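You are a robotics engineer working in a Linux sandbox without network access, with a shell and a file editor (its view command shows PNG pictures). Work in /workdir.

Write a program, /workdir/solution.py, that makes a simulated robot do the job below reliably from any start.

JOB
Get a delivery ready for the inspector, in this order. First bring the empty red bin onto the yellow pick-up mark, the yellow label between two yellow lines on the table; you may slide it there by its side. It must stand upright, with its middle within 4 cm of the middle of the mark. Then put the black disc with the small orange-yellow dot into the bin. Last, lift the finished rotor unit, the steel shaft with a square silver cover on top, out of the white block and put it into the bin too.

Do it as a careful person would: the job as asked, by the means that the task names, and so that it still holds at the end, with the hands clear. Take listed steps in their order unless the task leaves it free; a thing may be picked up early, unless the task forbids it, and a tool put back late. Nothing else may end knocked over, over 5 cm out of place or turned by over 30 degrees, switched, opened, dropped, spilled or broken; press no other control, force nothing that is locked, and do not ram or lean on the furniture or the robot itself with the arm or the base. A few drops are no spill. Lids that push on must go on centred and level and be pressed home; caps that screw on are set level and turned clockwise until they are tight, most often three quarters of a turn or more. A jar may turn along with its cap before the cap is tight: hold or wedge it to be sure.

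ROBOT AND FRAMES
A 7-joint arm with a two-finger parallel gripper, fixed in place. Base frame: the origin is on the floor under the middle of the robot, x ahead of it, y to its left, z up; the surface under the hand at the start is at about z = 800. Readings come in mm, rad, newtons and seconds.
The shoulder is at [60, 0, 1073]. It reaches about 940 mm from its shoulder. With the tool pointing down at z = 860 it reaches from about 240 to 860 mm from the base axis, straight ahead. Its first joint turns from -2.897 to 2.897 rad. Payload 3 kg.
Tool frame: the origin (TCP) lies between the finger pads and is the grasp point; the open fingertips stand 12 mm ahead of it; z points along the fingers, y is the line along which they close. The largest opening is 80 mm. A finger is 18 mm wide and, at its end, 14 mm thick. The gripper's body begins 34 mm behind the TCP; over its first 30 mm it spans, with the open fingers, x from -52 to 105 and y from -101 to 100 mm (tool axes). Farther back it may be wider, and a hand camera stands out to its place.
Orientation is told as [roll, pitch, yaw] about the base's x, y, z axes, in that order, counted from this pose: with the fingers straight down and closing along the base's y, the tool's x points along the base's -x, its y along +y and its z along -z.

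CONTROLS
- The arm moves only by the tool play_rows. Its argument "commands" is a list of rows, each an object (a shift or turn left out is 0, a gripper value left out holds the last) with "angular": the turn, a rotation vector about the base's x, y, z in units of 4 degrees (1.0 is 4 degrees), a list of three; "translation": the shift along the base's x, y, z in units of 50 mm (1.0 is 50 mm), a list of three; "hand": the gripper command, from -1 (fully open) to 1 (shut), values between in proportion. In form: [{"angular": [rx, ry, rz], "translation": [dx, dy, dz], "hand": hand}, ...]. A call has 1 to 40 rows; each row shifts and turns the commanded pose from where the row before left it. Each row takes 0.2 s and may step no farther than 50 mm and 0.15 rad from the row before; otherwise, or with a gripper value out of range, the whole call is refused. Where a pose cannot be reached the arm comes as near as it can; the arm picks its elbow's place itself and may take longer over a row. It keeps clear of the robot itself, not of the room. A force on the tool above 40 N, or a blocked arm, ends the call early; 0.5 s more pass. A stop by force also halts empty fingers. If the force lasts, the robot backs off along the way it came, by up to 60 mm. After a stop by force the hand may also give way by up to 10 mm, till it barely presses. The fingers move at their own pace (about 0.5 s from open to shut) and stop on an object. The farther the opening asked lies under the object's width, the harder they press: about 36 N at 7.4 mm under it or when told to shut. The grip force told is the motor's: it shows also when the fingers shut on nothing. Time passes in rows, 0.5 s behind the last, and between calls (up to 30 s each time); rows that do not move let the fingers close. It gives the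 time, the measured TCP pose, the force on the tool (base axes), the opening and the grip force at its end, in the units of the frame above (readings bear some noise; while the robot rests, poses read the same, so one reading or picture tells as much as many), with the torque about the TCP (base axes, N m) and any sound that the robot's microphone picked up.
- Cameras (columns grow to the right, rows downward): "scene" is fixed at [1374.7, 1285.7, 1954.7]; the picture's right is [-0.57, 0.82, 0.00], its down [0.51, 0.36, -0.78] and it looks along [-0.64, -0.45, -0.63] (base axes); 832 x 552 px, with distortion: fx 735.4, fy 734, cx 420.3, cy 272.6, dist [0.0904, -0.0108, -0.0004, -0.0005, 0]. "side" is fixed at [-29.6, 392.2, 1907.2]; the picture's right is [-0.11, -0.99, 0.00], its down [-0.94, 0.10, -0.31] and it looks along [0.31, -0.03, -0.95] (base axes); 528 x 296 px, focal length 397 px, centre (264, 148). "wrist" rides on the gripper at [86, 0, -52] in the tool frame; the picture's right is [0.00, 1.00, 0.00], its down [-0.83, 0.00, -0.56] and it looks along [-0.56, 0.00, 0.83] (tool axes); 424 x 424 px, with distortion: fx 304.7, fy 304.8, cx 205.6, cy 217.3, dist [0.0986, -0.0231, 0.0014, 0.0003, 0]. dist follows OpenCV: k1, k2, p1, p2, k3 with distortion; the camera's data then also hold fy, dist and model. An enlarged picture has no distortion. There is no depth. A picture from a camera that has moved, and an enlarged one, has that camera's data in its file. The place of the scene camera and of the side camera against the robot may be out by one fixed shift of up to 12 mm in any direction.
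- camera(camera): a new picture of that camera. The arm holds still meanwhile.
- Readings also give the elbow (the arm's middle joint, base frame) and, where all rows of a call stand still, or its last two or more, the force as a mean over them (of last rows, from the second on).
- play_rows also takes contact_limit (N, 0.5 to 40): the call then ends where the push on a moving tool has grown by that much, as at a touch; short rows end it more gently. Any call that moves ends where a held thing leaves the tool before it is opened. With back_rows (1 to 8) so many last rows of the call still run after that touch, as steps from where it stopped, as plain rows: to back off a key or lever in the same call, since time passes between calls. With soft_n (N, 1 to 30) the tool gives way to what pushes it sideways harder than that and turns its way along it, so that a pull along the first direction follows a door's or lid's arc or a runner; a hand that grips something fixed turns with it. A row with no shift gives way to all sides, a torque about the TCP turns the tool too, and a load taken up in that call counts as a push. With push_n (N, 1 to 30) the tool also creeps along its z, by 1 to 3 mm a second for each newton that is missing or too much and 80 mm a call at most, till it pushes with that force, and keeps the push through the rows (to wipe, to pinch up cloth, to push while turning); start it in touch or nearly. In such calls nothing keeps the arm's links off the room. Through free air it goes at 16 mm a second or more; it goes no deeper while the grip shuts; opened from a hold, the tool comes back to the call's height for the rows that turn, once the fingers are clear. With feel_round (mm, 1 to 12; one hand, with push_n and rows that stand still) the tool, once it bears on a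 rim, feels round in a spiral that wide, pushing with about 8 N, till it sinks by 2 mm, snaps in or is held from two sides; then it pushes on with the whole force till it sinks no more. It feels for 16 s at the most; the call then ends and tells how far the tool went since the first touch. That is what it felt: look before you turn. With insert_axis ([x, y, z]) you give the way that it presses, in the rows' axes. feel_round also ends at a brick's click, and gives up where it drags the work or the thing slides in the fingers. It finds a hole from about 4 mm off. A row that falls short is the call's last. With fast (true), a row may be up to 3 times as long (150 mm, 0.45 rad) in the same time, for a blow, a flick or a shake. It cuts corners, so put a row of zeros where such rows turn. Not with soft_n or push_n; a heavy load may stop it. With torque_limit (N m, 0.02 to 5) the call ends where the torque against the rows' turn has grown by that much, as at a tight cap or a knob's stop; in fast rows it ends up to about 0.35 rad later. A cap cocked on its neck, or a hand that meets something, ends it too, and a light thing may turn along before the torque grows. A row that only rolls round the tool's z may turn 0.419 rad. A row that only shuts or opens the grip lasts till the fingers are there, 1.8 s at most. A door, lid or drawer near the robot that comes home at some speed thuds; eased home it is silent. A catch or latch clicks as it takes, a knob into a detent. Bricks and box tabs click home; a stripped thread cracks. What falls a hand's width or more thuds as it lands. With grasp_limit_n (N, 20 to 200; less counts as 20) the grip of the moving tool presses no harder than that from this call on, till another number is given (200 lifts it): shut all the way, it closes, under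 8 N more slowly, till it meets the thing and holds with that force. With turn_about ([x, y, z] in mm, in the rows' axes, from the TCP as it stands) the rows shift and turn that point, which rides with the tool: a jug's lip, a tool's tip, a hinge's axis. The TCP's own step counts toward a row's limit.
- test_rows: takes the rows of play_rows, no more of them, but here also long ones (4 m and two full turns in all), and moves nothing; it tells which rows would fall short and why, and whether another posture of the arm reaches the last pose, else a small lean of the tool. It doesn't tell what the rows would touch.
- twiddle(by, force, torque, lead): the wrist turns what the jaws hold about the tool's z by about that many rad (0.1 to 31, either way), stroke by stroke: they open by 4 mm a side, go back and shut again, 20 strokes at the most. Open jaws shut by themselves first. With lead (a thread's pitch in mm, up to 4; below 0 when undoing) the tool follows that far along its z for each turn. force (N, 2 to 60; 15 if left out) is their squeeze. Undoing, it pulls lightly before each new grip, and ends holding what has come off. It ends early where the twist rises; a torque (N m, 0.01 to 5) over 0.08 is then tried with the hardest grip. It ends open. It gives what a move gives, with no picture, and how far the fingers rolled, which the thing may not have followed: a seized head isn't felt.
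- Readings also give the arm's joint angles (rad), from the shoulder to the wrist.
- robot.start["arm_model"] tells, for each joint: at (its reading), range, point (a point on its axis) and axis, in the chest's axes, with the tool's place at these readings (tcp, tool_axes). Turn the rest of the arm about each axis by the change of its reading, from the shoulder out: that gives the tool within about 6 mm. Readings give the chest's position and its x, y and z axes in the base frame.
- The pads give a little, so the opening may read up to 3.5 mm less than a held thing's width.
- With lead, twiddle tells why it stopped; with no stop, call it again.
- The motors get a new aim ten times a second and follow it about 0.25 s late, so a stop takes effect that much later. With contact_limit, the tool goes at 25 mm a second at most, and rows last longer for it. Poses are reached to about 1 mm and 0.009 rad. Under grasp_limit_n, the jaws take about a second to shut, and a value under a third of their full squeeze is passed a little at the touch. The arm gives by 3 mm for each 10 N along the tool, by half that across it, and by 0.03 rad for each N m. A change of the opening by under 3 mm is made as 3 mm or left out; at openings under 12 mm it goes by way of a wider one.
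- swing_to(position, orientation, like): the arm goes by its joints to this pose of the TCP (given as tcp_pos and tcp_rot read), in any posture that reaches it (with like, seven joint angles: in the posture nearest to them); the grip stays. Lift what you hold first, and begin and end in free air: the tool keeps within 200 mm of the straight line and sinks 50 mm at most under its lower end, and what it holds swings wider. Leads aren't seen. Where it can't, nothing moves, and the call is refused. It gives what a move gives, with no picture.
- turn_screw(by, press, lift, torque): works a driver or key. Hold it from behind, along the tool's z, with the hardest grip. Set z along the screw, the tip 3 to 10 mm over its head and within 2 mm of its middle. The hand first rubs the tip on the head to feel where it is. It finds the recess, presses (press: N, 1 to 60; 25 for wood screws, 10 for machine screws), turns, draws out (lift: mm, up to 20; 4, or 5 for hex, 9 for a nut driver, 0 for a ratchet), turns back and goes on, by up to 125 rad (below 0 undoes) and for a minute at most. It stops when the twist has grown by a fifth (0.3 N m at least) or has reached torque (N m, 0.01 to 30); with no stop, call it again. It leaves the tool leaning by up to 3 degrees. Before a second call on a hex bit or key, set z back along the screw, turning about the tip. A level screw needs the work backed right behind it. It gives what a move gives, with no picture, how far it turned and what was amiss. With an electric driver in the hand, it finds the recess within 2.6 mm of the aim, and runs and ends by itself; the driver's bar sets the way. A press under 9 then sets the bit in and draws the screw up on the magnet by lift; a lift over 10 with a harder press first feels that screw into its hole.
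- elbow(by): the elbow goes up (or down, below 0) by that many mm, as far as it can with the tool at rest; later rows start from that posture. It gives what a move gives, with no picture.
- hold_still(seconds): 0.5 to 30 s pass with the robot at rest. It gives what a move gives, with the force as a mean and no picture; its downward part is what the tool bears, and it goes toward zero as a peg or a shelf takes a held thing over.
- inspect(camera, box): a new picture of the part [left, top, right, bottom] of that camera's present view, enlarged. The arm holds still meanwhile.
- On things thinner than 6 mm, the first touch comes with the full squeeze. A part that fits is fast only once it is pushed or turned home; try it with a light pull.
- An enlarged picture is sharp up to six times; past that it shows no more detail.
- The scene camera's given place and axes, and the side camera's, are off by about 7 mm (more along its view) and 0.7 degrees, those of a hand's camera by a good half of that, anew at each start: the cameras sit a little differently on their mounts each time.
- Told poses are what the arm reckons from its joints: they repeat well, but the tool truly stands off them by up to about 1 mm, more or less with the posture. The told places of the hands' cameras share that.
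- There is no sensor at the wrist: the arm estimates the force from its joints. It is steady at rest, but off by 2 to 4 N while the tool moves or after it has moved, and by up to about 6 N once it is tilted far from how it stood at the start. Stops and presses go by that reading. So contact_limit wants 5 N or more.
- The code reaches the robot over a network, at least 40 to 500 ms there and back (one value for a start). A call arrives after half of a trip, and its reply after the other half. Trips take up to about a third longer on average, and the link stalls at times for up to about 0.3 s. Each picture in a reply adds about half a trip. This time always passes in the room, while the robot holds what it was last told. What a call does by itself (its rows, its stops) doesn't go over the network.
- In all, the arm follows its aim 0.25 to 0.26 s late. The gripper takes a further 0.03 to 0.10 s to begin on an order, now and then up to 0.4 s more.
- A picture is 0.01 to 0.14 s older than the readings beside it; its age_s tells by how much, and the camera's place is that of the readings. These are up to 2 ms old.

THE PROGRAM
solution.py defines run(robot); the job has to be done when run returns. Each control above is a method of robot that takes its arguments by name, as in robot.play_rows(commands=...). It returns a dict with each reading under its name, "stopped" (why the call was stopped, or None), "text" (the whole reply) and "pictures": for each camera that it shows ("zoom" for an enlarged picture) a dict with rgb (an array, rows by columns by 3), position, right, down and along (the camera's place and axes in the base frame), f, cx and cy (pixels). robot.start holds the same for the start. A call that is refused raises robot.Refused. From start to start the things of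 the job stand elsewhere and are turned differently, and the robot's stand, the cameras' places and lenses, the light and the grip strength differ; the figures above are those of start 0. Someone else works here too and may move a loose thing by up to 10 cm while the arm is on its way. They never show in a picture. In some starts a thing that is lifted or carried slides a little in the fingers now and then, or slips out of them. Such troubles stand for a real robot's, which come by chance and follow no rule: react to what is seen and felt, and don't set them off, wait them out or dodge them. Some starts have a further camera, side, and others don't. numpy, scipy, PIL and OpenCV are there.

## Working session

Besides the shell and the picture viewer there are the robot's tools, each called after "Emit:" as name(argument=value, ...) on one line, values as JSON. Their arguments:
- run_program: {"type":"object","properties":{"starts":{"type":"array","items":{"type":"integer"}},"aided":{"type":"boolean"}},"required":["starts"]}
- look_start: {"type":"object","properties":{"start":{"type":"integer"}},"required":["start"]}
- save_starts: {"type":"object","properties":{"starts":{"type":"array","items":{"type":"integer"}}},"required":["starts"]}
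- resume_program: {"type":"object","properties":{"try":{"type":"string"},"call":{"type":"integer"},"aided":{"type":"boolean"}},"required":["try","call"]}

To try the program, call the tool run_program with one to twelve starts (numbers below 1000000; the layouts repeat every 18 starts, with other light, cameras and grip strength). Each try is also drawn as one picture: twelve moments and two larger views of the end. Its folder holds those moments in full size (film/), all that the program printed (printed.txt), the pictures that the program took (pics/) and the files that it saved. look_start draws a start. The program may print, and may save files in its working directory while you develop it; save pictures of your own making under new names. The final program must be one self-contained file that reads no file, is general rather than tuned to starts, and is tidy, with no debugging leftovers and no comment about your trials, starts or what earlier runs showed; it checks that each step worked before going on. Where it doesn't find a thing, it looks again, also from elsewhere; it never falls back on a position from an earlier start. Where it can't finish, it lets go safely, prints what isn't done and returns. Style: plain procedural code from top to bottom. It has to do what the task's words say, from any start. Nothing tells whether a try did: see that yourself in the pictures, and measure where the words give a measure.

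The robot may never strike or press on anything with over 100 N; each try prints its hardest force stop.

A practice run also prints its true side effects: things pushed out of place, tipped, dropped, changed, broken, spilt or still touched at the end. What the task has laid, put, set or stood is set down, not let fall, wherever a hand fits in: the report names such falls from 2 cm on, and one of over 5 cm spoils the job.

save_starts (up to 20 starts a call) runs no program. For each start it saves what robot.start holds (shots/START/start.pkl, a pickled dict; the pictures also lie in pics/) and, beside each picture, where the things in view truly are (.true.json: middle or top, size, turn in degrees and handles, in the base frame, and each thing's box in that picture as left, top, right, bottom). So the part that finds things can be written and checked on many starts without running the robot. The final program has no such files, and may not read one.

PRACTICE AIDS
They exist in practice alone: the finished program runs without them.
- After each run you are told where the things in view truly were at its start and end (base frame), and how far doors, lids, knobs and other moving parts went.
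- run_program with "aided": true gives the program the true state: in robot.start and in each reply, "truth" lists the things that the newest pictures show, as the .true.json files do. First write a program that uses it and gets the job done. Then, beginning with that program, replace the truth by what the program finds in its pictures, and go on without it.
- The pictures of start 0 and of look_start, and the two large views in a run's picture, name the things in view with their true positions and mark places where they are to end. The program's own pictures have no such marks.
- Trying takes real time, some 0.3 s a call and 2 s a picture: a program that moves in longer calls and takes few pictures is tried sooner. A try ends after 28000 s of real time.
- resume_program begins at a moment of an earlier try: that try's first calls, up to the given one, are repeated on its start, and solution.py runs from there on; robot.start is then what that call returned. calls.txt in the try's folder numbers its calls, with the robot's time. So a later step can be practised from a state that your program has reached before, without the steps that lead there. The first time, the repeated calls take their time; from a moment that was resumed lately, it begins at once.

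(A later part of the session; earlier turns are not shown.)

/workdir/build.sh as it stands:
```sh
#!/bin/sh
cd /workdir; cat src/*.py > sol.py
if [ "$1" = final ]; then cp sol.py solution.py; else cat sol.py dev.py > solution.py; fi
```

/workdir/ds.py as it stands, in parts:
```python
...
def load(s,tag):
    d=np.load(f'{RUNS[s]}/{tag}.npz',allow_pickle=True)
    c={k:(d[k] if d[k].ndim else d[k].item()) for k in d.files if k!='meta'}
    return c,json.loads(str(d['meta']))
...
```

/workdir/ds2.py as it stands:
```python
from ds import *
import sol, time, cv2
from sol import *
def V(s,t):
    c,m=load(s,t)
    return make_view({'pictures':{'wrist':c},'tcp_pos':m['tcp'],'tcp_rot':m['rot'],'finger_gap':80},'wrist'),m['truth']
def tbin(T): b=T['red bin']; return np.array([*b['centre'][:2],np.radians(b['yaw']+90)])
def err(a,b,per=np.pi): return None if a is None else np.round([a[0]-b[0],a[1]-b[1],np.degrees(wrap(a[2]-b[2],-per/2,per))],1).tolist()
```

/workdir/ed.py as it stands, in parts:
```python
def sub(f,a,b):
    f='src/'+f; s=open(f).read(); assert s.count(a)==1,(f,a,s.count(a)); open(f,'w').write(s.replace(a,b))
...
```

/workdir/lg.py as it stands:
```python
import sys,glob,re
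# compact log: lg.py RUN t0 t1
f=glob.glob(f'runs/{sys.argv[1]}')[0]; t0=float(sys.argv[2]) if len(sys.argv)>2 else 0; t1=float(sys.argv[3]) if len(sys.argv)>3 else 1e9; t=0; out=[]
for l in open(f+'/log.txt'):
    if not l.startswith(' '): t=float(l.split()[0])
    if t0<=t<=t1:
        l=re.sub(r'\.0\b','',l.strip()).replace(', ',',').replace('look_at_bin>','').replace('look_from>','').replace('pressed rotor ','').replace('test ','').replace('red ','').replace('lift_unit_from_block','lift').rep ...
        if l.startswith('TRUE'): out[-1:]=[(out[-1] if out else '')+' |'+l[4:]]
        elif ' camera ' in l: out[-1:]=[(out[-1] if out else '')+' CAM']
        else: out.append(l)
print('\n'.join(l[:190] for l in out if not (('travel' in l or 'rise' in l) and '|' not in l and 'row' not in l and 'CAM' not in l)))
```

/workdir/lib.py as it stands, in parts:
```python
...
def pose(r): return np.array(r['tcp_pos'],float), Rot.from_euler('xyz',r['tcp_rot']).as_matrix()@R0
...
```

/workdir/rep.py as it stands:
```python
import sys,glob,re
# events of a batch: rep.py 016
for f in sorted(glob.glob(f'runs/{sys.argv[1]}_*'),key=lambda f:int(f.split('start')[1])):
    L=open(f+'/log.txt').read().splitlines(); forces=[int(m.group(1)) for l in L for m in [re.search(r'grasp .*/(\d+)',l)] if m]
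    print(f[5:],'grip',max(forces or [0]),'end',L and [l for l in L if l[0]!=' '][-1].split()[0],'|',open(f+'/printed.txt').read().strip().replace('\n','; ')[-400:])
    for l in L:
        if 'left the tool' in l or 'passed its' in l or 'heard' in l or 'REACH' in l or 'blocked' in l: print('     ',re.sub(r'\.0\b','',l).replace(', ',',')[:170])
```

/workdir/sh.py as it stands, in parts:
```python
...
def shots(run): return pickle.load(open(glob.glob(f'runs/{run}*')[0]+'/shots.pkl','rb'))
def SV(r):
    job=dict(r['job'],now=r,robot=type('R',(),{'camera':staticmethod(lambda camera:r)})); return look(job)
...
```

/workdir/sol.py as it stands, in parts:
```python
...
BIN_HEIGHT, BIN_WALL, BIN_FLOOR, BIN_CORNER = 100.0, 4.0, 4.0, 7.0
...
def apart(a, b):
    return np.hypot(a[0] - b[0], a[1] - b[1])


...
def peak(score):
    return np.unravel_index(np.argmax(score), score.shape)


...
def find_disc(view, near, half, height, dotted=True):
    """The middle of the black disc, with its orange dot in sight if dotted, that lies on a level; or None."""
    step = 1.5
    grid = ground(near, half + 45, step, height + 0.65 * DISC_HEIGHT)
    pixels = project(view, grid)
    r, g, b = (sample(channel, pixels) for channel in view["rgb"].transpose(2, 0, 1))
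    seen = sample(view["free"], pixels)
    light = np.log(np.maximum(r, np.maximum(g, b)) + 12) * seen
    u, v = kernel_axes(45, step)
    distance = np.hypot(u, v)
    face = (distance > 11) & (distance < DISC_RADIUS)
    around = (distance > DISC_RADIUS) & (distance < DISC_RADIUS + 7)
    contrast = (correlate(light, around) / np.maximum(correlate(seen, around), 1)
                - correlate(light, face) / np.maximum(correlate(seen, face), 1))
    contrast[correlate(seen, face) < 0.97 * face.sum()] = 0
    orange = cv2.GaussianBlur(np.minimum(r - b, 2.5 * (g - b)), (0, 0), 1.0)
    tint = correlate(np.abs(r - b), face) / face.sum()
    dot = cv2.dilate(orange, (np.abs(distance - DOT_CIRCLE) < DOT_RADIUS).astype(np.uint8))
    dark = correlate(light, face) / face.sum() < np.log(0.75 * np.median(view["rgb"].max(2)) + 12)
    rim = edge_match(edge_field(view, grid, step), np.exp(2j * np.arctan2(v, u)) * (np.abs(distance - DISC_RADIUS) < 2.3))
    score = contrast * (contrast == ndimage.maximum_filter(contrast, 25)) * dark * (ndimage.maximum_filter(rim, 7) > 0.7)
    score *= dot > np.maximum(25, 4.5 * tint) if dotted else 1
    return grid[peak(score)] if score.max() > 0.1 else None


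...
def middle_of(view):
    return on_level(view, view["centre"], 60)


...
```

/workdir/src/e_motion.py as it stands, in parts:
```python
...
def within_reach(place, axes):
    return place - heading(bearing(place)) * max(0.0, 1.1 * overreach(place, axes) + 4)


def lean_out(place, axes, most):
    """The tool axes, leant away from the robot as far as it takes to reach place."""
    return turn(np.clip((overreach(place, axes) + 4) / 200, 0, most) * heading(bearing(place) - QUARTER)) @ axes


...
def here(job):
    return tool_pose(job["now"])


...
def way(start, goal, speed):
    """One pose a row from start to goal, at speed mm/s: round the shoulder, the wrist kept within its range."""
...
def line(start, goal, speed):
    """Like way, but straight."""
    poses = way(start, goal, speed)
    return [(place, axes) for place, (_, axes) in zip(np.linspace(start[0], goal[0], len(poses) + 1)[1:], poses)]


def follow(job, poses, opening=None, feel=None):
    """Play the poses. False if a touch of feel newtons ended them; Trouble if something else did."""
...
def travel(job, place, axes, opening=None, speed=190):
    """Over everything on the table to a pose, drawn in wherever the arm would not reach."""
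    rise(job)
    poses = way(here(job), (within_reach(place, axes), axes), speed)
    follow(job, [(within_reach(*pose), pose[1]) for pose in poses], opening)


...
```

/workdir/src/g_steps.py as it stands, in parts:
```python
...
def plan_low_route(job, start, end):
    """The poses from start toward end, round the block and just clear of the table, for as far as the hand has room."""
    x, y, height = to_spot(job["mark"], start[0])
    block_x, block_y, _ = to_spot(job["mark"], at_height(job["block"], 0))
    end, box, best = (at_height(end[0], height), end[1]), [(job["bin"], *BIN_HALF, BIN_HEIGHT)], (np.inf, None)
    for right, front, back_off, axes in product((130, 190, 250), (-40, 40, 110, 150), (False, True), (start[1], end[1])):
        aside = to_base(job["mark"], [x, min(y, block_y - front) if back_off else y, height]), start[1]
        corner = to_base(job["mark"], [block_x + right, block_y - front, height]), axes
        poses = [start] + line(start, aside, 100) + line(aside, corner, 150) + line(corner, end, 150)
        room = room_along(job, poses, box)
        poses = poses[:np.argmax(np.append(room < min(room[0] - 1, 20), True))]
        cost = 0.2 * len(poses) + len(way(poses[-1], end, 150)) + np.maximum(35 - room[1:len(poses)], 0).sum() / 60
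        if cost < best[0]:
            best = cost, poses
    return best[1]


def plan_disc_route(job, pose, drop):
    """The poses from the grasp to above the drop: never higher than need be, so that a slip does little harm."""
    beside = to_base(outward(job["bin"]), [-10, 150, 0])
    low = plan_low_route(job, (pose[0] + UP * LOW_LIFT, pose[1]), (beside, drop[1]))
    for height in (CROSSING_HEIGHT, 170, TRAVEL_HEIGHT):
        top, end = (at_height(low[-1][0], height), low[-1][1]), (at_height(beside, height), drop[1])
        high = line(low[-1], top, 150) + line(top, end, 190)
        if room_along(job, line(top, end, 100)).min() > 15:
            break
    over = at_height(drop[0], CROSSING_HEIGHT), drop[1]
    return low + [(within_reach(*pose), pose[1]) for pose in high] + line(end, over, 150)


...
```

```bash
cd /workdir; python rep.py 029; python lg.py 029_start25 40 200 | cut -c1-190
```

```text
029_start25 grip 27 end 311.9 | sc slipped out of the fingers.; Trouble: the arm fell short of its aim.; Trouble: the disc slipped out of the fingers.; Trouble: the arm fell short of its aim.; Trouble: the fingers missed the disc.; Trouble: the arm fell short of its aim.; Trouble: the disc slipped out of the fingers.; Trouble: the arm fell short of its aim.; Not done: the disc is not in the bin; the rotor unit is not in the bin.
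      59.5 next_step>put_disc 40 p[181,515,842] F[0,0.7,-0.1] g0/14 q0.3 row 10: the held thing left the tool; the commande  
      90.6 next_step>put_disc 40 p[449,715,842] F[0,-0.1,-1.9] g59.1/25 q-0.3  REACH 
      100.8 next_step>let_go>set_down>feel_to 21 p[202,585,912] F[-0.4,0.3,0.2] g0/19 q0 row 3: the held thing left the tool; the commanded  heard: thud
      127.5 next_step>put_disc 40 p[448,715,841] F[-0.8,0.9,-1.4] g58.6/25 q-0.3  REACH 
      133.3 next_step>let_go>travel 19 p[336,660,1016] F[0.5,0,0.2] g0/20 q-0.1 row 8: the held thing left the tool; the commanded  heard: thud
      157.6 next_step>put_disc 34 p[448,716,840] F[0.2,0.5,-1.2] g58.6/26 q-0.3  REACH 
      231.2 next_step>put_disc 37 p[446,715,844] F[-0.4,1.8,-2.7] g59.2/26 q-0.2  REACH 
      278.3 next_step>put_disc 37 p[307,614,844] F[-0.9,1.9,1] g0/20 q-0.1 row 14: the held thing left the tool; the commande  
      306.7 next_step>put_disc 32 p[449,715,842] F[0.9,0.9,-2.6] g59.4/26 q-0.2  REACH 
      311.9 give_up>let_go>travel 7 p[342,634,1015] F[-0.2,1.1,-0.4] g0/20 q-0.1 row 6: the held thing left the tool; the commanded  heard: thud
029_start26 grip 39 end 203.7 | Trouble: the fingers missed the bin's wall.; Trouble: the disc slipped out of the fingers.; Done: the bin is on the mark, with the disc and the unit in it.
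      83.4 next_step>put_disc 40 p[364,632,844] F[1.8,-0.7,-1.6] g0/30 q-0.1 row 23: the held thing left the tool; the commande  
029_start28 grip 33 end 189.6 | Trouble: the disc slipped out of the fingers.; Done: the bin is on the mark, with the disc and the unit in it.
      69 next_step>put_disc 40 p[269,566,843] F[-1,-2,-0.8] g0/25 q-0.1 row 19: the held thing left the tool; the commande  
029_start32 grip 45 end 193.1 | Trouble: the fingers met something above the bin's wall.; Done: the bin is on the mark, with the disc and the unit in it.
029_start35 grip 31 end 221.1 | Trouble: the disc slipped out of the fingers.; Trouble: the disc slipped out of the fingers.; Done: the bin is on the mark, with the disc and the unit in it.
      68.8 next_step>put_disc 40 p[235,529,843] F[-0.3,-0.8,0.9] g0/15 q-0.3 row 14: the held thing left the tool; the commande  
      98 next_step>put_disc 40 p[260,462,841] F[0.7,-0.4,1.9] g0/23 q-0 row 16: the held thing left the tool; the commande  
029_start38 grip 40 end 218.5 | Trouble: the disc is nowhere to be seen.; Done: the bin is on the mark, with the disc and the unit in it.
41 Lbin>travel 12 p[486,522,1176] F[-0.6,0.8,0.5] g79.9/0 q-0.1 CAM
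46.2 Ldisc>travel 20 p[177,646,1058] F[0.2,2.1,-1.2] g79.9/0 q0.2 CAM
52.2 pick_disc 4 p[218,634,870] F[0.1,-0.1,0.6] g79.9/0 q0.2
55.5 pick_disc>feel_to 12 p[218,633,814] F[-0.7,0.3,1.8] g79.9/0 q0.2
57 pick_disc>grasp 1 p[218,632,814] F[-1.4,0.8,1] g59.2/26 q0.2
59.5 put_disc 40 p[181,515,842] F[0,0.7,-0.1] g0/14 q0.3 row 10: the held thing left the tool; the commande | disc [202,584,806] -5 0
65.9 Lbin>travel 13 p[485,521,1175] F[0,0.4,-0.4] g80/0 q0.1 CAM
72.2 Ldisc>straighten swing_to p[140,525,1059] F[1.5,-0.4,-1.6] g80/0 q0.2 CAM
73.5 Ldisc>travel 2 p[162,595,1059] F[2.4,2.4,-0.1] g80/0 q0.2 CAM
79.9 pick_disc 4 p[202,584,870] F[1.3,-0.4,0.8] g80/0 q0
83 pick_disc>feel_to 12 p[202,585,814] F[1,0.2,0.4] g80/0 q0
84.5 pick_disc>grasp 1 p[202,585,814] F[1.1,0.4,-0.1] g59.1/26 q0
90.6 put_disc 40 p[449,715,842] F[0,-0.1,-1.9] g59.1/25 q-0.3  REACH | disc [449,715,834] -138 2
92.7 let_go>travel>rise 7 p[448,713,924] F[0.2,1.7,-1.7] g59.1/26 q-0.3 | disc [448,714,916] -138 2
94 let_go>travel>rise 3 p[436,692,1015] F[-0.9,1.6,-3.7] g59.1/26 q-0.3 | disc [435,692,1007] -138 2
98.3 let_go>travel 19 p[203,585,1015] F[0.6,1.2,-1.9] g59.1/27 q0.1 | disc [203,584,1007] -5 0
99.5 let_go 3 p[202,585,926] F[-1.1,0.8,-2] g59.1/26 q0 | disc [202,584,918] -5 0
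100.8 let_go>set_down>feel_to 21 p[202,585,912] F[-0.4,0.3,0.2] g0/19 q0 row 3: the held thing left the tool; the commanded  heard: thud | disc [202,584,806] -2 0
105.6 Lbin>travel 10 p[485,521,1176] F[0.2,1.8,-0.4] g80/0 q-0.2 CAM
110.5 Ldisc>travel 20 p[161,594,1058] F[1.5,2.3,-1.3] g80/0 q0.2 CAM
117 pick_disc 4 p[201,585,870] F[0.7,1.1,0.8] g80/0 q0
120 pick_disc>feel_to 12 p[201,583,814] F[0,0.6,1.2] g80/0 q0
121.6 pick_disc>grasp 1 p[201,583,814] F[0.2,0.6,1.2] g58.6/26 q0 | disc [201,584,806] -1 0
127.5 put_disc 40 p[448,715,841] F[-0.8,0.9,-1.4] g58.6/25 q-0.3  REACH | disc [448,715,832] -133 2
129.8 let_go>travel>rise 8 p[447,714,925] F[0.2,0.7,-3] g58.6/26 q-0.3 | disc [448,713,916] -134 2
131.2 let_go>travel>rise 3 p[435,693,1016] F[-0.9,1.6,-1.1] g58.6/26 q-0.3 | disc [435,692,1007] -134 2
133.3 let_go>travel 19 p[336,660,1016] F[0.5,0,0.2] g0/20 q-0.1 row 8: the held thing left the tool; the commanded  heard: thud | disc [350,661,806] -89 0
135.4 Lbin>travel 7 p[485,522,1175] F[-0.8,0.8,-1.8] g80/0 q-0.1 CAM
140.1 Ldisc>travel 19 p[297,675,1060] F[-0.9,2.2,0] g80/0 q0.1 CAM
148.8 pick_disc 4 p[350,661,869] F[1,0.7,-0.7] g80/0 q-0.1
151.8 pick_disc>feel_to 12 p[349,662,815] F[0.6,0.7,-0.8] g80/0 q-0.1
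153.3 pick_disc>grasp 1 p[350,661,815] F[0.1,0.5,-1.5] g58.6/26 q-0.1
157.6 put_disc 34 p[448,716,840] F[0.2,0.5,-1.2] g58.6/26 q-0.3  REACH | disc [448,715,832] -133 2
160 let_go>travel>rise 8 p[447,714,925] F[1.9,0.2,-2.7] g58.6/26 q-0.2 | disc [448,714,916] -133 2
161.3 let_go>travel>rise 3 p[435,693,1016] F[-0.4,1,-2.2] g58.6/26 q-0.3 | disc [436,692,1007] -133 2
163.3 let_go>travel 7 p[349,661,1015] F[0,0.6,-2.2] g58.6/26 q-0.2 | disc [350,661,1006] -89 0
164.6 let_go 3 p[350,662,925] F[-0.6,1.9,-1.5] g58.6/26 q-0.2 | disc [351,662,916] -89 0
169.2 let_go>set_down>feel_to 20 p[350,662,827] F[0.4,1.7,-2.2] g58.6/26 q-0.1 | disc [350,662,818] -89 0
171.6 let_go>set_down>feel_to 8 p[350,662,815] F[1,2.4,0.7] g58.6/26 q-0.1 row 8: TOUCH; the commanded pose now lies on the r | disc [351,662,806] -89 0
172.9 let_go>set_down>feel_to 2 p[350,661,814] F[0.4,2.2,1.3] g58.6/26 q-0.1 row 2: TOUCH; the commanded pose now lies on the r | disc [351,661,806] -89 0
174.7 let_go>release 4 p[350,661,814] F[0.5,1.9,0.9] g80/0 q-0.1
180.9 Lbin>travel 8 p[485,522,1176] F[-0.3,0.5,0.9] g80/0 q-0.1 CAM
185.6 Ldisc>travel 19 p[309,677,1057] F[2.2,0.7,0.4] g80/0 q0 CAM
194 pick_disc 4 p[350,663,869] F[0,1.6,0.2] g80/0 q-0.2
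197 pick_disc>feel_to 12 p[350,662,813] F[0.7,1.6,0.2] g80/0 q-0.1 | disc [438,666,806] -89 0
198.2 pick_disc>grasp 1 p[350,662,813] F[0.7,1.5,0.1] g0/21 q-0.1
199.4 pick_disc>release 1 p[350,662,813] F[0.7,1.6,0.1] g79.8/0 q-0.1
```

```bash
cd /workdir && python lg.py 029_start38 30 140 | cut -c1-170; cat t13.py; cat sh.py
```

```text
30.8 bring_bin 23 p[519,503,901] F[0.2,0.8,-1.8] g3.8/40 q-0.5 | bin [600,585,875] 136 0
32.5 bring_bin>feel_to 6 p[519,503,875] F[0.6,0.4,-2.8] g3.8/40 q-0.5 | bin [601,584,850] 136 0
34.7 bring_bin>release 7 p[520,503,875] F[0.9,0.1,0.2] g44.4/0 q-0.5
40.7 Lbin>travel 13 p[517,492,1175] F[0.7,0.1,0.9] g79.9/0 q-0.4 CAM
46.3 Ldisc>travel 23 p[-22,606,1057] F[0.5,-1.1,0] g79.9/0 q0.1 CAM
54.2 pick_disc 4 p[26,611,869] F[-0.3,-0.5,0.5] g79.9/0 q-0.1
57.2 pick_disc>feel_to 12 p[24,611,814] F[-0.4,0.8,0.7] g79.9/0 q-0.1
58.6 pick_disc>grasp 1 p[24,611,814] F[-0.8,-0.6,1] g58.6/40 q-0.1
67.3 put_disc 40 p[581,604,929] F[0.7,0.2,-0.5] g58.6/40 q-0.4 | disc [582,604,920] 46 2
69.3 put_disc 7 p[581,605,861] F[0.5,1,-1.7] g58.6/40 q-0.4 | disc [582,604,852] 46 2
71 set_down>feel_to 6 p[581,605,835] F[0.9,1.1,-0.9] g58.6/40 q-0.4 | disc [582,604,827] 46 2
74.1 set_down>feel_to 10 p[581,605,819] F[0.9,1.2,1.3] g58.6/40 q-0.4 row 10: TOUCH; the commanded pose now lies on the | disc [582,604,811] 46 2
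75 set_down>feel_to 2 p[581,605,819] F[1,1.1,4] g58.6/41 q-0.4
77.3 release 3 p[580,605,819] F[1.1,1.1,1.2] g72.5/0 q-0.4 | disc [582,604,810] 46 0
83.9 Lbin>travel 13 p[515,490,1176] F[0.6,0,0.8] g79.9/0 q-0.3 CAM
88.2 Ldisc>travel 17 p[496,574,1059] F[0.1,-0.7,-0.2] g79.9/0 q-0.2 CAM
90.4 Ldisc>search>travel 6 p[400,460,1228] F[0.6,-1,-0.2] g79.9/0 q-0.1 CAM
94.6 Ldisc>search>travel 17 p[343,329,1243] F[0,0.7,1.5] g79.9/0 q-0.2 CAM
99.7 Ldisc>search>travel 21 p[137,566,1229] F[0.7,-0.3,-0.6] g79.9/0 q0.2 CAM
104 Ldisc>search>travel 17 p[151,423,1244] F[0.2,0.8,1.2] g79.9/0 q-0 CAM
107.8 Ldisc>search>travel 15 p[579,241,1229] F[1.1,1.4,0.7] g79.9/0 q-0.3 CAM
112.1 Ldisc>search>travel 17 p[466,153,1244] F[-0.5,1.6,-0.4] g79.9/0 q-0.4 CAM
118.3 Ldisc>search>travel 27 p[-56,560,1229] F[0.8,0.3,-1.3] g79.9/0 q0.4 CAM
122.6 Ldisc>search>travel 17 p[4,431,1244] F[0.6,0.9,1.2] g79.9/0 q0.1 CAM
130.9 Ldisc>search>straighten swing_to p[630,-38,1228] F[0.6,-0.6,0.3] g79.9/0 q0.1 CAM
135.1 Ldisc>search>travel 17 p[490,-60,1244] F[-0.9,0.5,1.2] g79.9/0 q-0 CAM
138.5 Ldisc>search>travel 13 p[542,-307,1229] F[0.4,0.8,1.7] g79.9/0 q-0.2 CAM
from sh import *
import sys
def parts(view,near,height):
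    step = 1.5; half=6
    grid = ground(near, half + 45, step, height + 0.65 * DISC_HEIGHT)
    pixels = project(view, grid)
    r, g, b = (sample(channel, pixels) for channel in view["rgb"].transpose(2, 0, 1))
    seen = sample(view["free"], pixels)
    light = np.log(np.maximum(r, np.maximum(g, b)) + 12) * seen
    u, v = kernel_axes(45, step); distance = np.hypot(u, v)
    face = (distance > 11) & (distance < DISC_RADIUS); around = (distance > DISC_RADIUS) & (distance < DISC_RADIUS + 7)
    contrast = (correlate(light, around) / np.maximum(correlate(seen, around), 1) - correlate(light, face) / np.maximum(correlate(seen, face), 1))
    c=contrast.shape[0]//2; m=np.zeros_like(contrast); m[c-5:c+6,c-5:c+6]=1; pk=peak(contrast*m)
    orange = cv2.GaussianBlur(np.minimum(r - b, 2.5 * (g - b)), (0, 0), 1.0)
    tint = correlate(np.abs(r - b), face) / face.sum()
    dot = cv2.dilate(orange, (np.abs(distance - DOT_CIRCLE) < DOT_RADIUS).astype(np.uint8))
    dark = (np.exp(correlate(light, face) / face.sum())-12)/np.median(view["rgb"].max(2))
    rim = ndimage.maximum_filter(edge_match(edge_field(view, grid, step), np.exp(2j * np.arctan2(v, u)) * (np.abs(distance - DISC_RADIUS) < 2.3)),7)
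    return f"con{contrast[pk]:.2f} dark{dark[pk]:.2f} rim{rim[pk]:.2f} dot{dot[pk]:.0f}/{tint[pk]:.0f}"
for f in sorted(glob.glob(f'runs/{sys.argv[1]}*/shots.pkl')):
    T=None; out=[]
    for i,s in enumerate(pickle.load(open(f,'rb'))):
        for t in (s['truth']['things'] if isinstance(s['truth'],dict) else s['truth']):
            if t['name']=='test disc': T=t
        if 'locate_disc' in s['stack'] and 'look_down_on' in s['stack'] and T and len(out)<3:
            out.append(f"{i}{'B' if T['centre'][2]>808 else ''} "+parts(SV(s),T['centre'],4 if T['centre'][2]>808 else 0))
    print(f[9:-10],' | '.join(out))
import pickle,sys,glob
from ds2 import *
def shots(run): return pickle.load(open(glob.glob(f'runs/{run}*')[0]+'/shots.pkl','rb'))
def SV(r):
    job=dict(r['job'],now=r,robot=type('R',(),{'camera':staticmethod(lambda camera:r)})); return look(job)
if __name__=='__main__':
    S=shots(sys.argv[1]); idx=[int(a) for a in sys.argv[2:]] or range(min(len(S),15)); ims=[]
    for i in idx:
        im=np.array(S[i]['pictures']['wrist']['rgb']).copy(); f=SV(S[i])['free']; im[f&~ndimage.binary_erosion(f)]=(255,0,255)
        cv2.putText(im,f"{i} {S[i]['clock']:.0f}s {S[i]['stack'][0]}",(5,418),0,0.6,(0,255,0),2); ims.append(im)
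    sheet(ims,min(5,len(ims)),sc=0.8 if len(ims)>4 else 1)
```

```bash
cd /workdir && python lg.py 029_start26 10 40 | cut -c1-170;  python lg.py 029_start32 10 40 | cut -c1-170
```

```text
11 survey>travel 29 p[288,461,1228] F[-0.2,-0.8,-0.4] g80/0 q-0.4 CAM
17.7 survey>Lstanding_unit>search>travel 10 p[58,570,1228] F[-0.2,0.5,0] g80/0 q0.4 | white unit stand [65,610,834] -45 0 CAM
21.9 bring_bin>travel 12 p[198,420,1014] F[-0.5,-0.4,-0.8] g44.2/0 q0 CAM
23.5 bring_bin 3 p[198,419,925] F[0.8,-1.1,-0.9] g44.2/0 q0 | bin [235,489,850] 124 0
26.2 bring_bin>feel_to 10 p[198,418,875] F[1.2,1.2,1.9] g44.2/0 q0 | bin [211,493,850] 125 0
27.3 bring_bin>grasp 1 p[198,419,875] F[1.2,0.4,-0.4] g0/28 q0
28.3 bring_bin>release 1 p[198,419,875] F[1.1,0.5,-0.4] g43.5/0 q0
33.7 Lbin>travel 9 p[240,369,1175] F[0.4,-1.5,-1.4] g79.7/0 q0.1 CAM
36.7 bring_bin>travel 9 p[114,430,1015] F[2.2,0,-1.4] g43.5/0 q0.1 CAM
38.5 bring_bin 3 p[116,430,924] F[-1.6,1.1,-1.7] g43.5/0 q0.2
12.4 survey>straighten swing_to p[588,86,1227] F[0.3,0.6,-2.7] g79.9/0 q-0.2 CAM
20.4 survey>Lstanding_unit>search>straighten swing_to p[456,412,1229] F[-1.3,0.2,-2.5] g79.9/0 q0.1 CAM
27.8 bring_bin>travel 27 p[666,188,1016] F[-0.8,1.3,-0.1] g44/0 q-0.3 CAM
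29.6 bring_bin 3 p[666,188,925] F[-0.8,1.5,1.3] g44/0 q-0.3 | bin [662,110,850] -31 0
32.4 bring_bin>feel_to 10 p[667,187,882] F[-1.5,1.7,0.1] g44/0 q-0.3 row 10: TOUCH; the commanded pose now lies on the | bin [662,112,850] -31 0
33.9 bring_bin>feel_to 2 p[666,189,878] F[-1.4,0.6,-0.5] g44/0 q-0.3 row 2: TOUCH; the commanded pose now lies on the r | bin [663,114,850] -31 0
39.2 Lbin>travel 8 p[485,67,1175] F[-1.4,1.1,-1.3] g79.9/0 q-0.4 CAM
```

```bash
cd /workdir && python lg.py 029_start38 140 170 | cut -c1-170; python - <<'E'
from sh import *
S=shots('029_start38')
for i,s in enumerate(S): print(i,round(s['clock']),s['stack'][1:4])
E
python t13.py 029
```

```text
142.8 Ldisc>search>travel 17 p[408,-259,1244] F[0,0.7,0.9] g79.9/0 q-0.2 CAM
149 Lbin>travel 27 p[514,491,1177] F[-0.8,0.7,0.2] g79.9/0 q0.4 CAM
153.3 Ldisc>travel 17 p[498,573,1060] F[0.8,-0.7,-0.1] g79.9/0 q0.4 CAM
156.8 Ldisc>search>straighten swing_to p[400,459,1227] F[0,0.6,1.3] g79.9/0 q0.1 CAM
161.6 Lbin>travel 17 p[515,490,1176] F[0.4,0.6,0.6] g79.9/0 q-0 CAM
164.6 lift>travel 11 p[177,635,1090] F[-0.5,-0.3,0.7] g49.9/0 q0.1 CAM
166.1 lift 2 p[215,596,1067] F[0.4,1.2,0.9] g49.9/0 q0.1
169.4 lift 13 p[209,604,1008] F[1.1,2.5,2.5] g49.9/0 q0.2
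0 3 ['survey', 'look_from', 'look']
1 4 ['survey', 'look_at_bin', 'look_from']
2 10 ['survey', 'look_from', 'look']
3 19 ['bring_bin', 'look']
4 41 ['locate_bin', 'look_at_bin', 'look_from']
5 46 ['put_disc', 'locate_disc', 'look_down_on']
6 84 ['locate_bin', 'look_at_bin', 'look_from']
7 88 ['put_disc', 'locate_disc', 'look_down_on']
8 90 ['put_disc', 'locate_disc', 'search']
9 95 ['put_disc', 'locate_disc', 'search']
10 100 ['put_disc', 'locate_disc', 'search']
11 104 ['put_disc', 'locate_disc', 'search']
12 108 ['put_disc', 'locate_disc', 'search']
13 112 ['put_disc', 'locate_disc', 'search']
14 118 ['put_disc', 'locate_disc', 'search']
15 123 ['put_disc', 'locate_disc', 'search']
16 131 ['put_disc', 'locate_disc', 'search']
17 135 ['put_disc', 'locate_disc', 'search']
18 138 ['put_disc', 'locate_disc', 'search']
19 143 ['put_disc', 'locate_disc', 'search']
20 149 ['locate_bin', 'look_at_bin', 'look_from']
21 153 ['put_disc', 'locate_disc', 'look_down_on']
22 157 ['put_disc', 'locate_disc', 'search']
23 162 ['locate_bin', 'look_at_bin', 'look_from']
24 165 ['put_unit', 'lift_unit_from_block', 'look']
25 205 ['locate_bin', 'look_at_bin', 'look_from']
26 209 ['put_unit', 'locate_loose_unit', 'look_down_on']
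27 210 ['put_unit', 'locate_loose_unit', 'look_down_on']
28 212 ['put_unit', 'locate_loose_unit', 'look_down_on']
29 218 ['locate_bin', 'look_at_bin', 'look_from']
start25 5 con1.37 dark0.09 rim0.98 dot79/3 | 7 con1.26 dark0.18 rim0.98 dot87/3 | 8 con1.38 dark0.09 rim0.98 dot71/3
start26 8 con1.45 dark0.10 rim0.98 dot79/3 | 10 con1.41 dark0.10 rim0.98 dot78/3 | 11 con1.40 dark0.14 rim0.98 dot76/4
start28 5 con1.37 dark0.11 rim0.99 dot75/5 | 7 con1.45 dark0.08 rim0.98 dot65/3 | 9B con0.30 dark0.33 rim0.98 dot95/7
start32 8 con1.48 dark0.12 rim0.99 dot72/4 | 10B con0.75 dark0.18 rim0.98 dot79/5
start35 6 con1.47 dark0.09 rim0.98 dot72/3 | 8 con1.46 dark0.09 rim0.98 dot70/3 | 10 con1.42 dark0.08 rim0.97 dot61/2
start38 5 con1.48 dark0.08 rim0.98 dot63/3 | 7B con0.36 dark0.27 rim0.96 dot74/6 | 21B con0.34 dark0.28 rim0.96 dot84/7
```

```bash
cd /workdir && python sh.py 029_start38 7 8 21 22 && python - <<'E'
from sh import *
S=shots('029_start38')
for i in (7,8,21,22):
    v=SV(S[i]); print(i, S[i]['job']['disc'], find_disc(v,middle_of(v),400,0), find_disc(v,np.array([582,604,810.]),15,BIN_FLOOR), find_disc(v,np.array([582,604,810.]),15,0))
E
```

```text
7 [580.5 604.9 819.4] None [580.5 602.5 810.5] None
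8 [580.5 604.9 819.4] None [580.5 602.5 810.5] None
21 [580.5 604.9 819.4] None [580.5 602.5 810.5] None
22 [580.5 604.9 819.4] [581.65343251 604.06278044 806.5       ] [580.5 602.5 810.5] None
```

View /workdir/v/a.png

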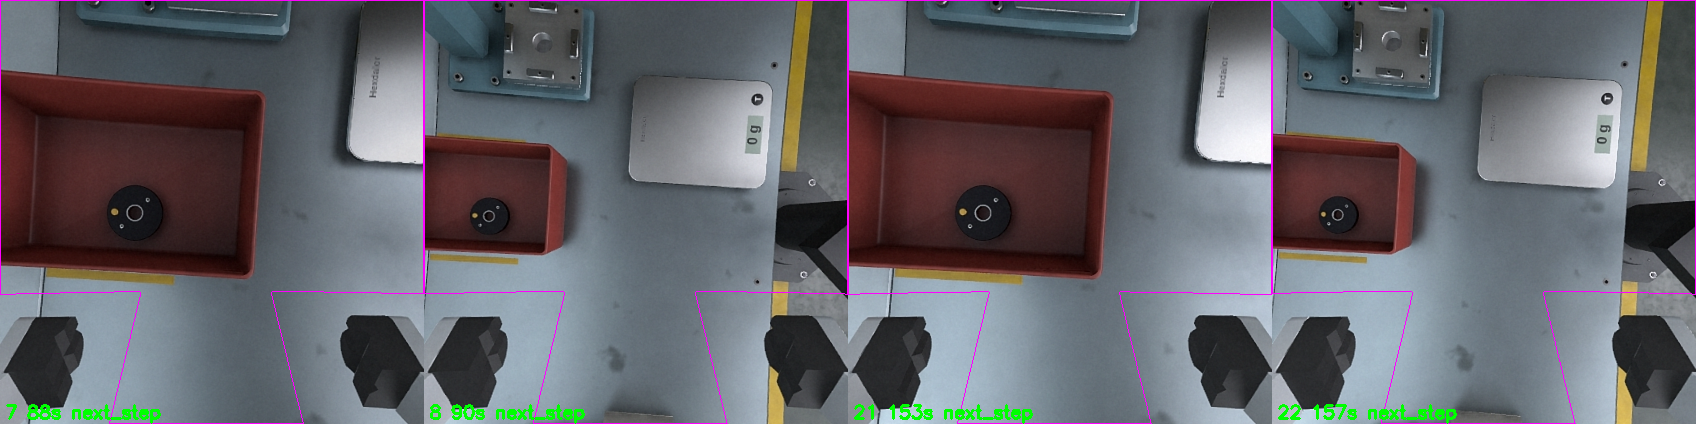

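```bash
cd /workdir && cp sol.py sol_old.py && python - <<'E'
from ed import *
sub('d_things.py','''    score = contrast * (contrast == ndimage.maximum_filter(contrast, 25)) * dark * (ndimage.maximum_filter(rim, 7) > 0.7)
''','''    score = (rim + contrast) * dark * (rim > 0.7) * (contrast > 0.1)
''')
sub('d_things.py','return grid[peak(score)] if score.max() > 0.1 else None','return grid[peak(score)] if score.any() else None')
E
./build.sh; cat ed.py; cat > t14.py <<'E'
from sh import *
import sol_old, sol
from multiprocessing import Pool
def one(f):
    T=None; out=[]
    for i,s in enumerate(pickle.load(open(f,'rb'))):
        if 'truth' not in s or s['truth'] is None: continue
        T=None
        for t in (s['truth']['things'] if isinstance(s['truth'],dict) else s['truth']):
            if t['name']=='test disc': T=t
        if 'locate_disc' not in s['stack'] and 'survey' not in s['stack']: continue
        try: v=SV(s)
        except Exception: continue
        res=[]
        for m in (sol_old,sol):
            for dotted in (True,False):
                d=m.find_disc(v,middle_of(v),400,0,dotted)
                if d is not None and T and T['centre'][2]>808 and apart(d,T['centre'])<20: d=m.find_disc(v,d,15,4,dotted)
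                res.append(None if d is None else (apart(d,T['centre']) if T else 999))
        out.append((f[5:-10],i,'look_down_on' in s['stack'],T is not None,res))
    return out
if __name__=='__main__':
    with Pool(2) as p: R=sum(p.map(one,sorted(glob.glob('runs/02[1-9]*/shots.pkl')+glob.glob('runs/03*/shots.pkl'))),[])
    pickle.dump(R,open('v/t14.pkl','wb'))
    for over in (True,False):
        for k,name in enumerate(('old dot','old nodot','new dot','new nodot')):
            e=[r[4][k] for r in R if r[2]==over and r[3]]; good=[x for x in e if x is not None and x<30]
            print(over,name,'n',len(e),'found',len(good),'err mean %.1f max %.1f'%(np.mean(good),max(good)),'false',sum(1 for r in R if r[2]==over and r[4][k] is not None and r[4][k]>=30))
    for r in R:
        if r[2] and r[3] and (r[4][2] is None or r[4][2]>3.5): print(r[:2],[x and round(x,1) for x in r[4]])
E
timeout 570 python t14.py
```

```text
def sub(f,a,b):
    f='src/'+f; s=open(f).read(); assert s.count(a)==1,(f,a,s.count(a)); open(f,'w').write(s.replace(a,b))
def cut(f,a,b,new):
    f='src/'+f; s=open(f).read(); i=s.index(a); j=s.index(b,i) if b else len(s); open(f,'w').write(s[:i]+new+s[j:])
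True old dot n 98 found 73 err mean 1.3 max 2.9 false 0
True old nodot n 98 found 79 err mean 1.4 max 3.2 false 0
True new dot n 98 found 80 err mean 1.5 max 3.0 false 0
True new nodot n 98 found 86 err mean 1.5 max 3.2 false 0
False old dot n 242 found 49 err mean 4.5 max 10.4 false 0
False old nodot n 242 found 72 err mean 4.5 max 10.4 false 0
False new dot n 242 found 63 err mean 4.1 max 11.1 false 0
False new nodot n 242 found 82 err mean 4.0 max 11.1 false 0
('021_start1', 12) [None, None, None, None]
('021_start1', 14) [None, None, None, None]
('021_start11', 12) [None, np.float64(2.6), None, np.float64(2.2)]
('021_start11', 13) [None, np.float64(1.8), None, np.float64(1.8)]
('021_start11', 15) [None, None, None, None]
('021_start11', 17) [None, np.float64(0.5), None, np.float64(1.8)]
('021_start11', 20) [None, np.float64(3.2), None, np.float64(3.2)]
('021_start11', 26) [None, None, None, None]
('021_start11', 33) [None, None, None, None]
('021_start11', 40) [None, None, None, None]
('021_start11', 47) [None, None, None, None]
('028_start20', 9) [None, np.float64(2.3), None, np.float64(2.3)]
('028_start20', 10) [None, np.float64(0.8), None, np.float64(0.8)]
('028_start20', 12) [None, None, None, None]
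('028_start20', 26) [None, None, None, None]
('028_start20', 40) [None, None, None, None]
('028_start20', 54) [None, None, None, None]
('028_start20', 68) [None, None, None, None]
```

```bash
cd /workdir && python - <<'E'
from ed import *
sub('e_motion.py','''def lean_out(place''','''def drawn_in(poses):
    return [(within_reach(place, axes), axes) for place, axes in poses]


def lean_out(place''')
sub('e_motion.py','''    poses = way(here(job), (within_reach(place, axes), axes), speed)
    follow(job, [(within_reach(*pose), pose[1]) for pose in poses], opening)
''','''    follow(job, drawn_in(way(here(job), (within_reach(place, axes), axes), speed)), opening)
''')
sub('g_steps.py','''        poses = [start] + line(start, aside, 100) + line(aside, corner, 150) + line(corner, end, 150)
''','''        poses = drawn_in([start] + line(start, aside, 100) + line(aside, corner, 150) + line(corner, end, 150))
''')
sub('g_steps.py','''    return low + [(within_reach(*pose), pose[1]) for pose in high] + line(end, over, 150)
''','''    return low + drawn_in(high + line(end, over, 150))
''')
E
./build.sh; python t12.py; python sh.py 021_start1/ 12 14 2>/dev/null; cat t12.py
```

```text
from t8 import *
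ims=[]
for s in range(18):
    job,T=layout(s); ms=job['mark']; im=np.full((230,290,3),255,np.uint8)
    P=lambda p:tuple(int(v) for v in (to_spot(ms,at_height(p,0))[:2]*[1,-1]+[650,130])/2.8)
    box=lambda sp,a,b,c:cv2.polylines(im,[np.array([P(q) for q in to_base(sp,[(a,b,0),(-a,b,0),(-a,-b,0),(a,-b,0)])])],True,c,1)
    box(job['bin'],*BIN_HALF,(255,0,0)); box(job['block'],55,55,(0,0,0))
    for q in job['fixtures'].data[::3]: cv2.circle(im,P(q),1,(0,150,150),-1)
    d=plan_disc_drop(job); g=plan_disc_grasp(job,0); 
    t0=time.time(); R=plan_disc_route(job,g,d); r=[p for p in R if p[0][2]<860]; t0=time.time()-t0
    for k,(p,a) in enumerate(r):
        cv2.circle(im,P(p),1,(0,0,255),-1)
        if k%5==0 or k==len(r)-1: cv2.line(im,P(p-101*a[:,1]),P(p+101*a[:,1]),(0,180,0)); cv2.line(im,P(p),P(p+110*a[:,0]),(200,0,200))
    hi=R[len(r):]
    for p,a in hi: cv2.circle(im,P(p),1,(255,0,0),-1)
    cv2.circle(im,P(job['disc']),10,(0,0,0),1)
    cv2.putText(im,f"{s} low{len(r)} hi{len(hi)} {t0:.1f}s z{max(p[2] for p,_ in R)-800:.0f} o{max(overreach(*p) for p in R):.0f} c{room_along(job,R[3:],bin_walls(job['bin'])).min():.0f} s{max(np.linalg.norm(a[0]-b[0]) for a,b in zip(R,R[1:])):.0f}",(2,12),0,0.42,(0,0,0),1); ims.append(im)
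sheet(ims,6)
```

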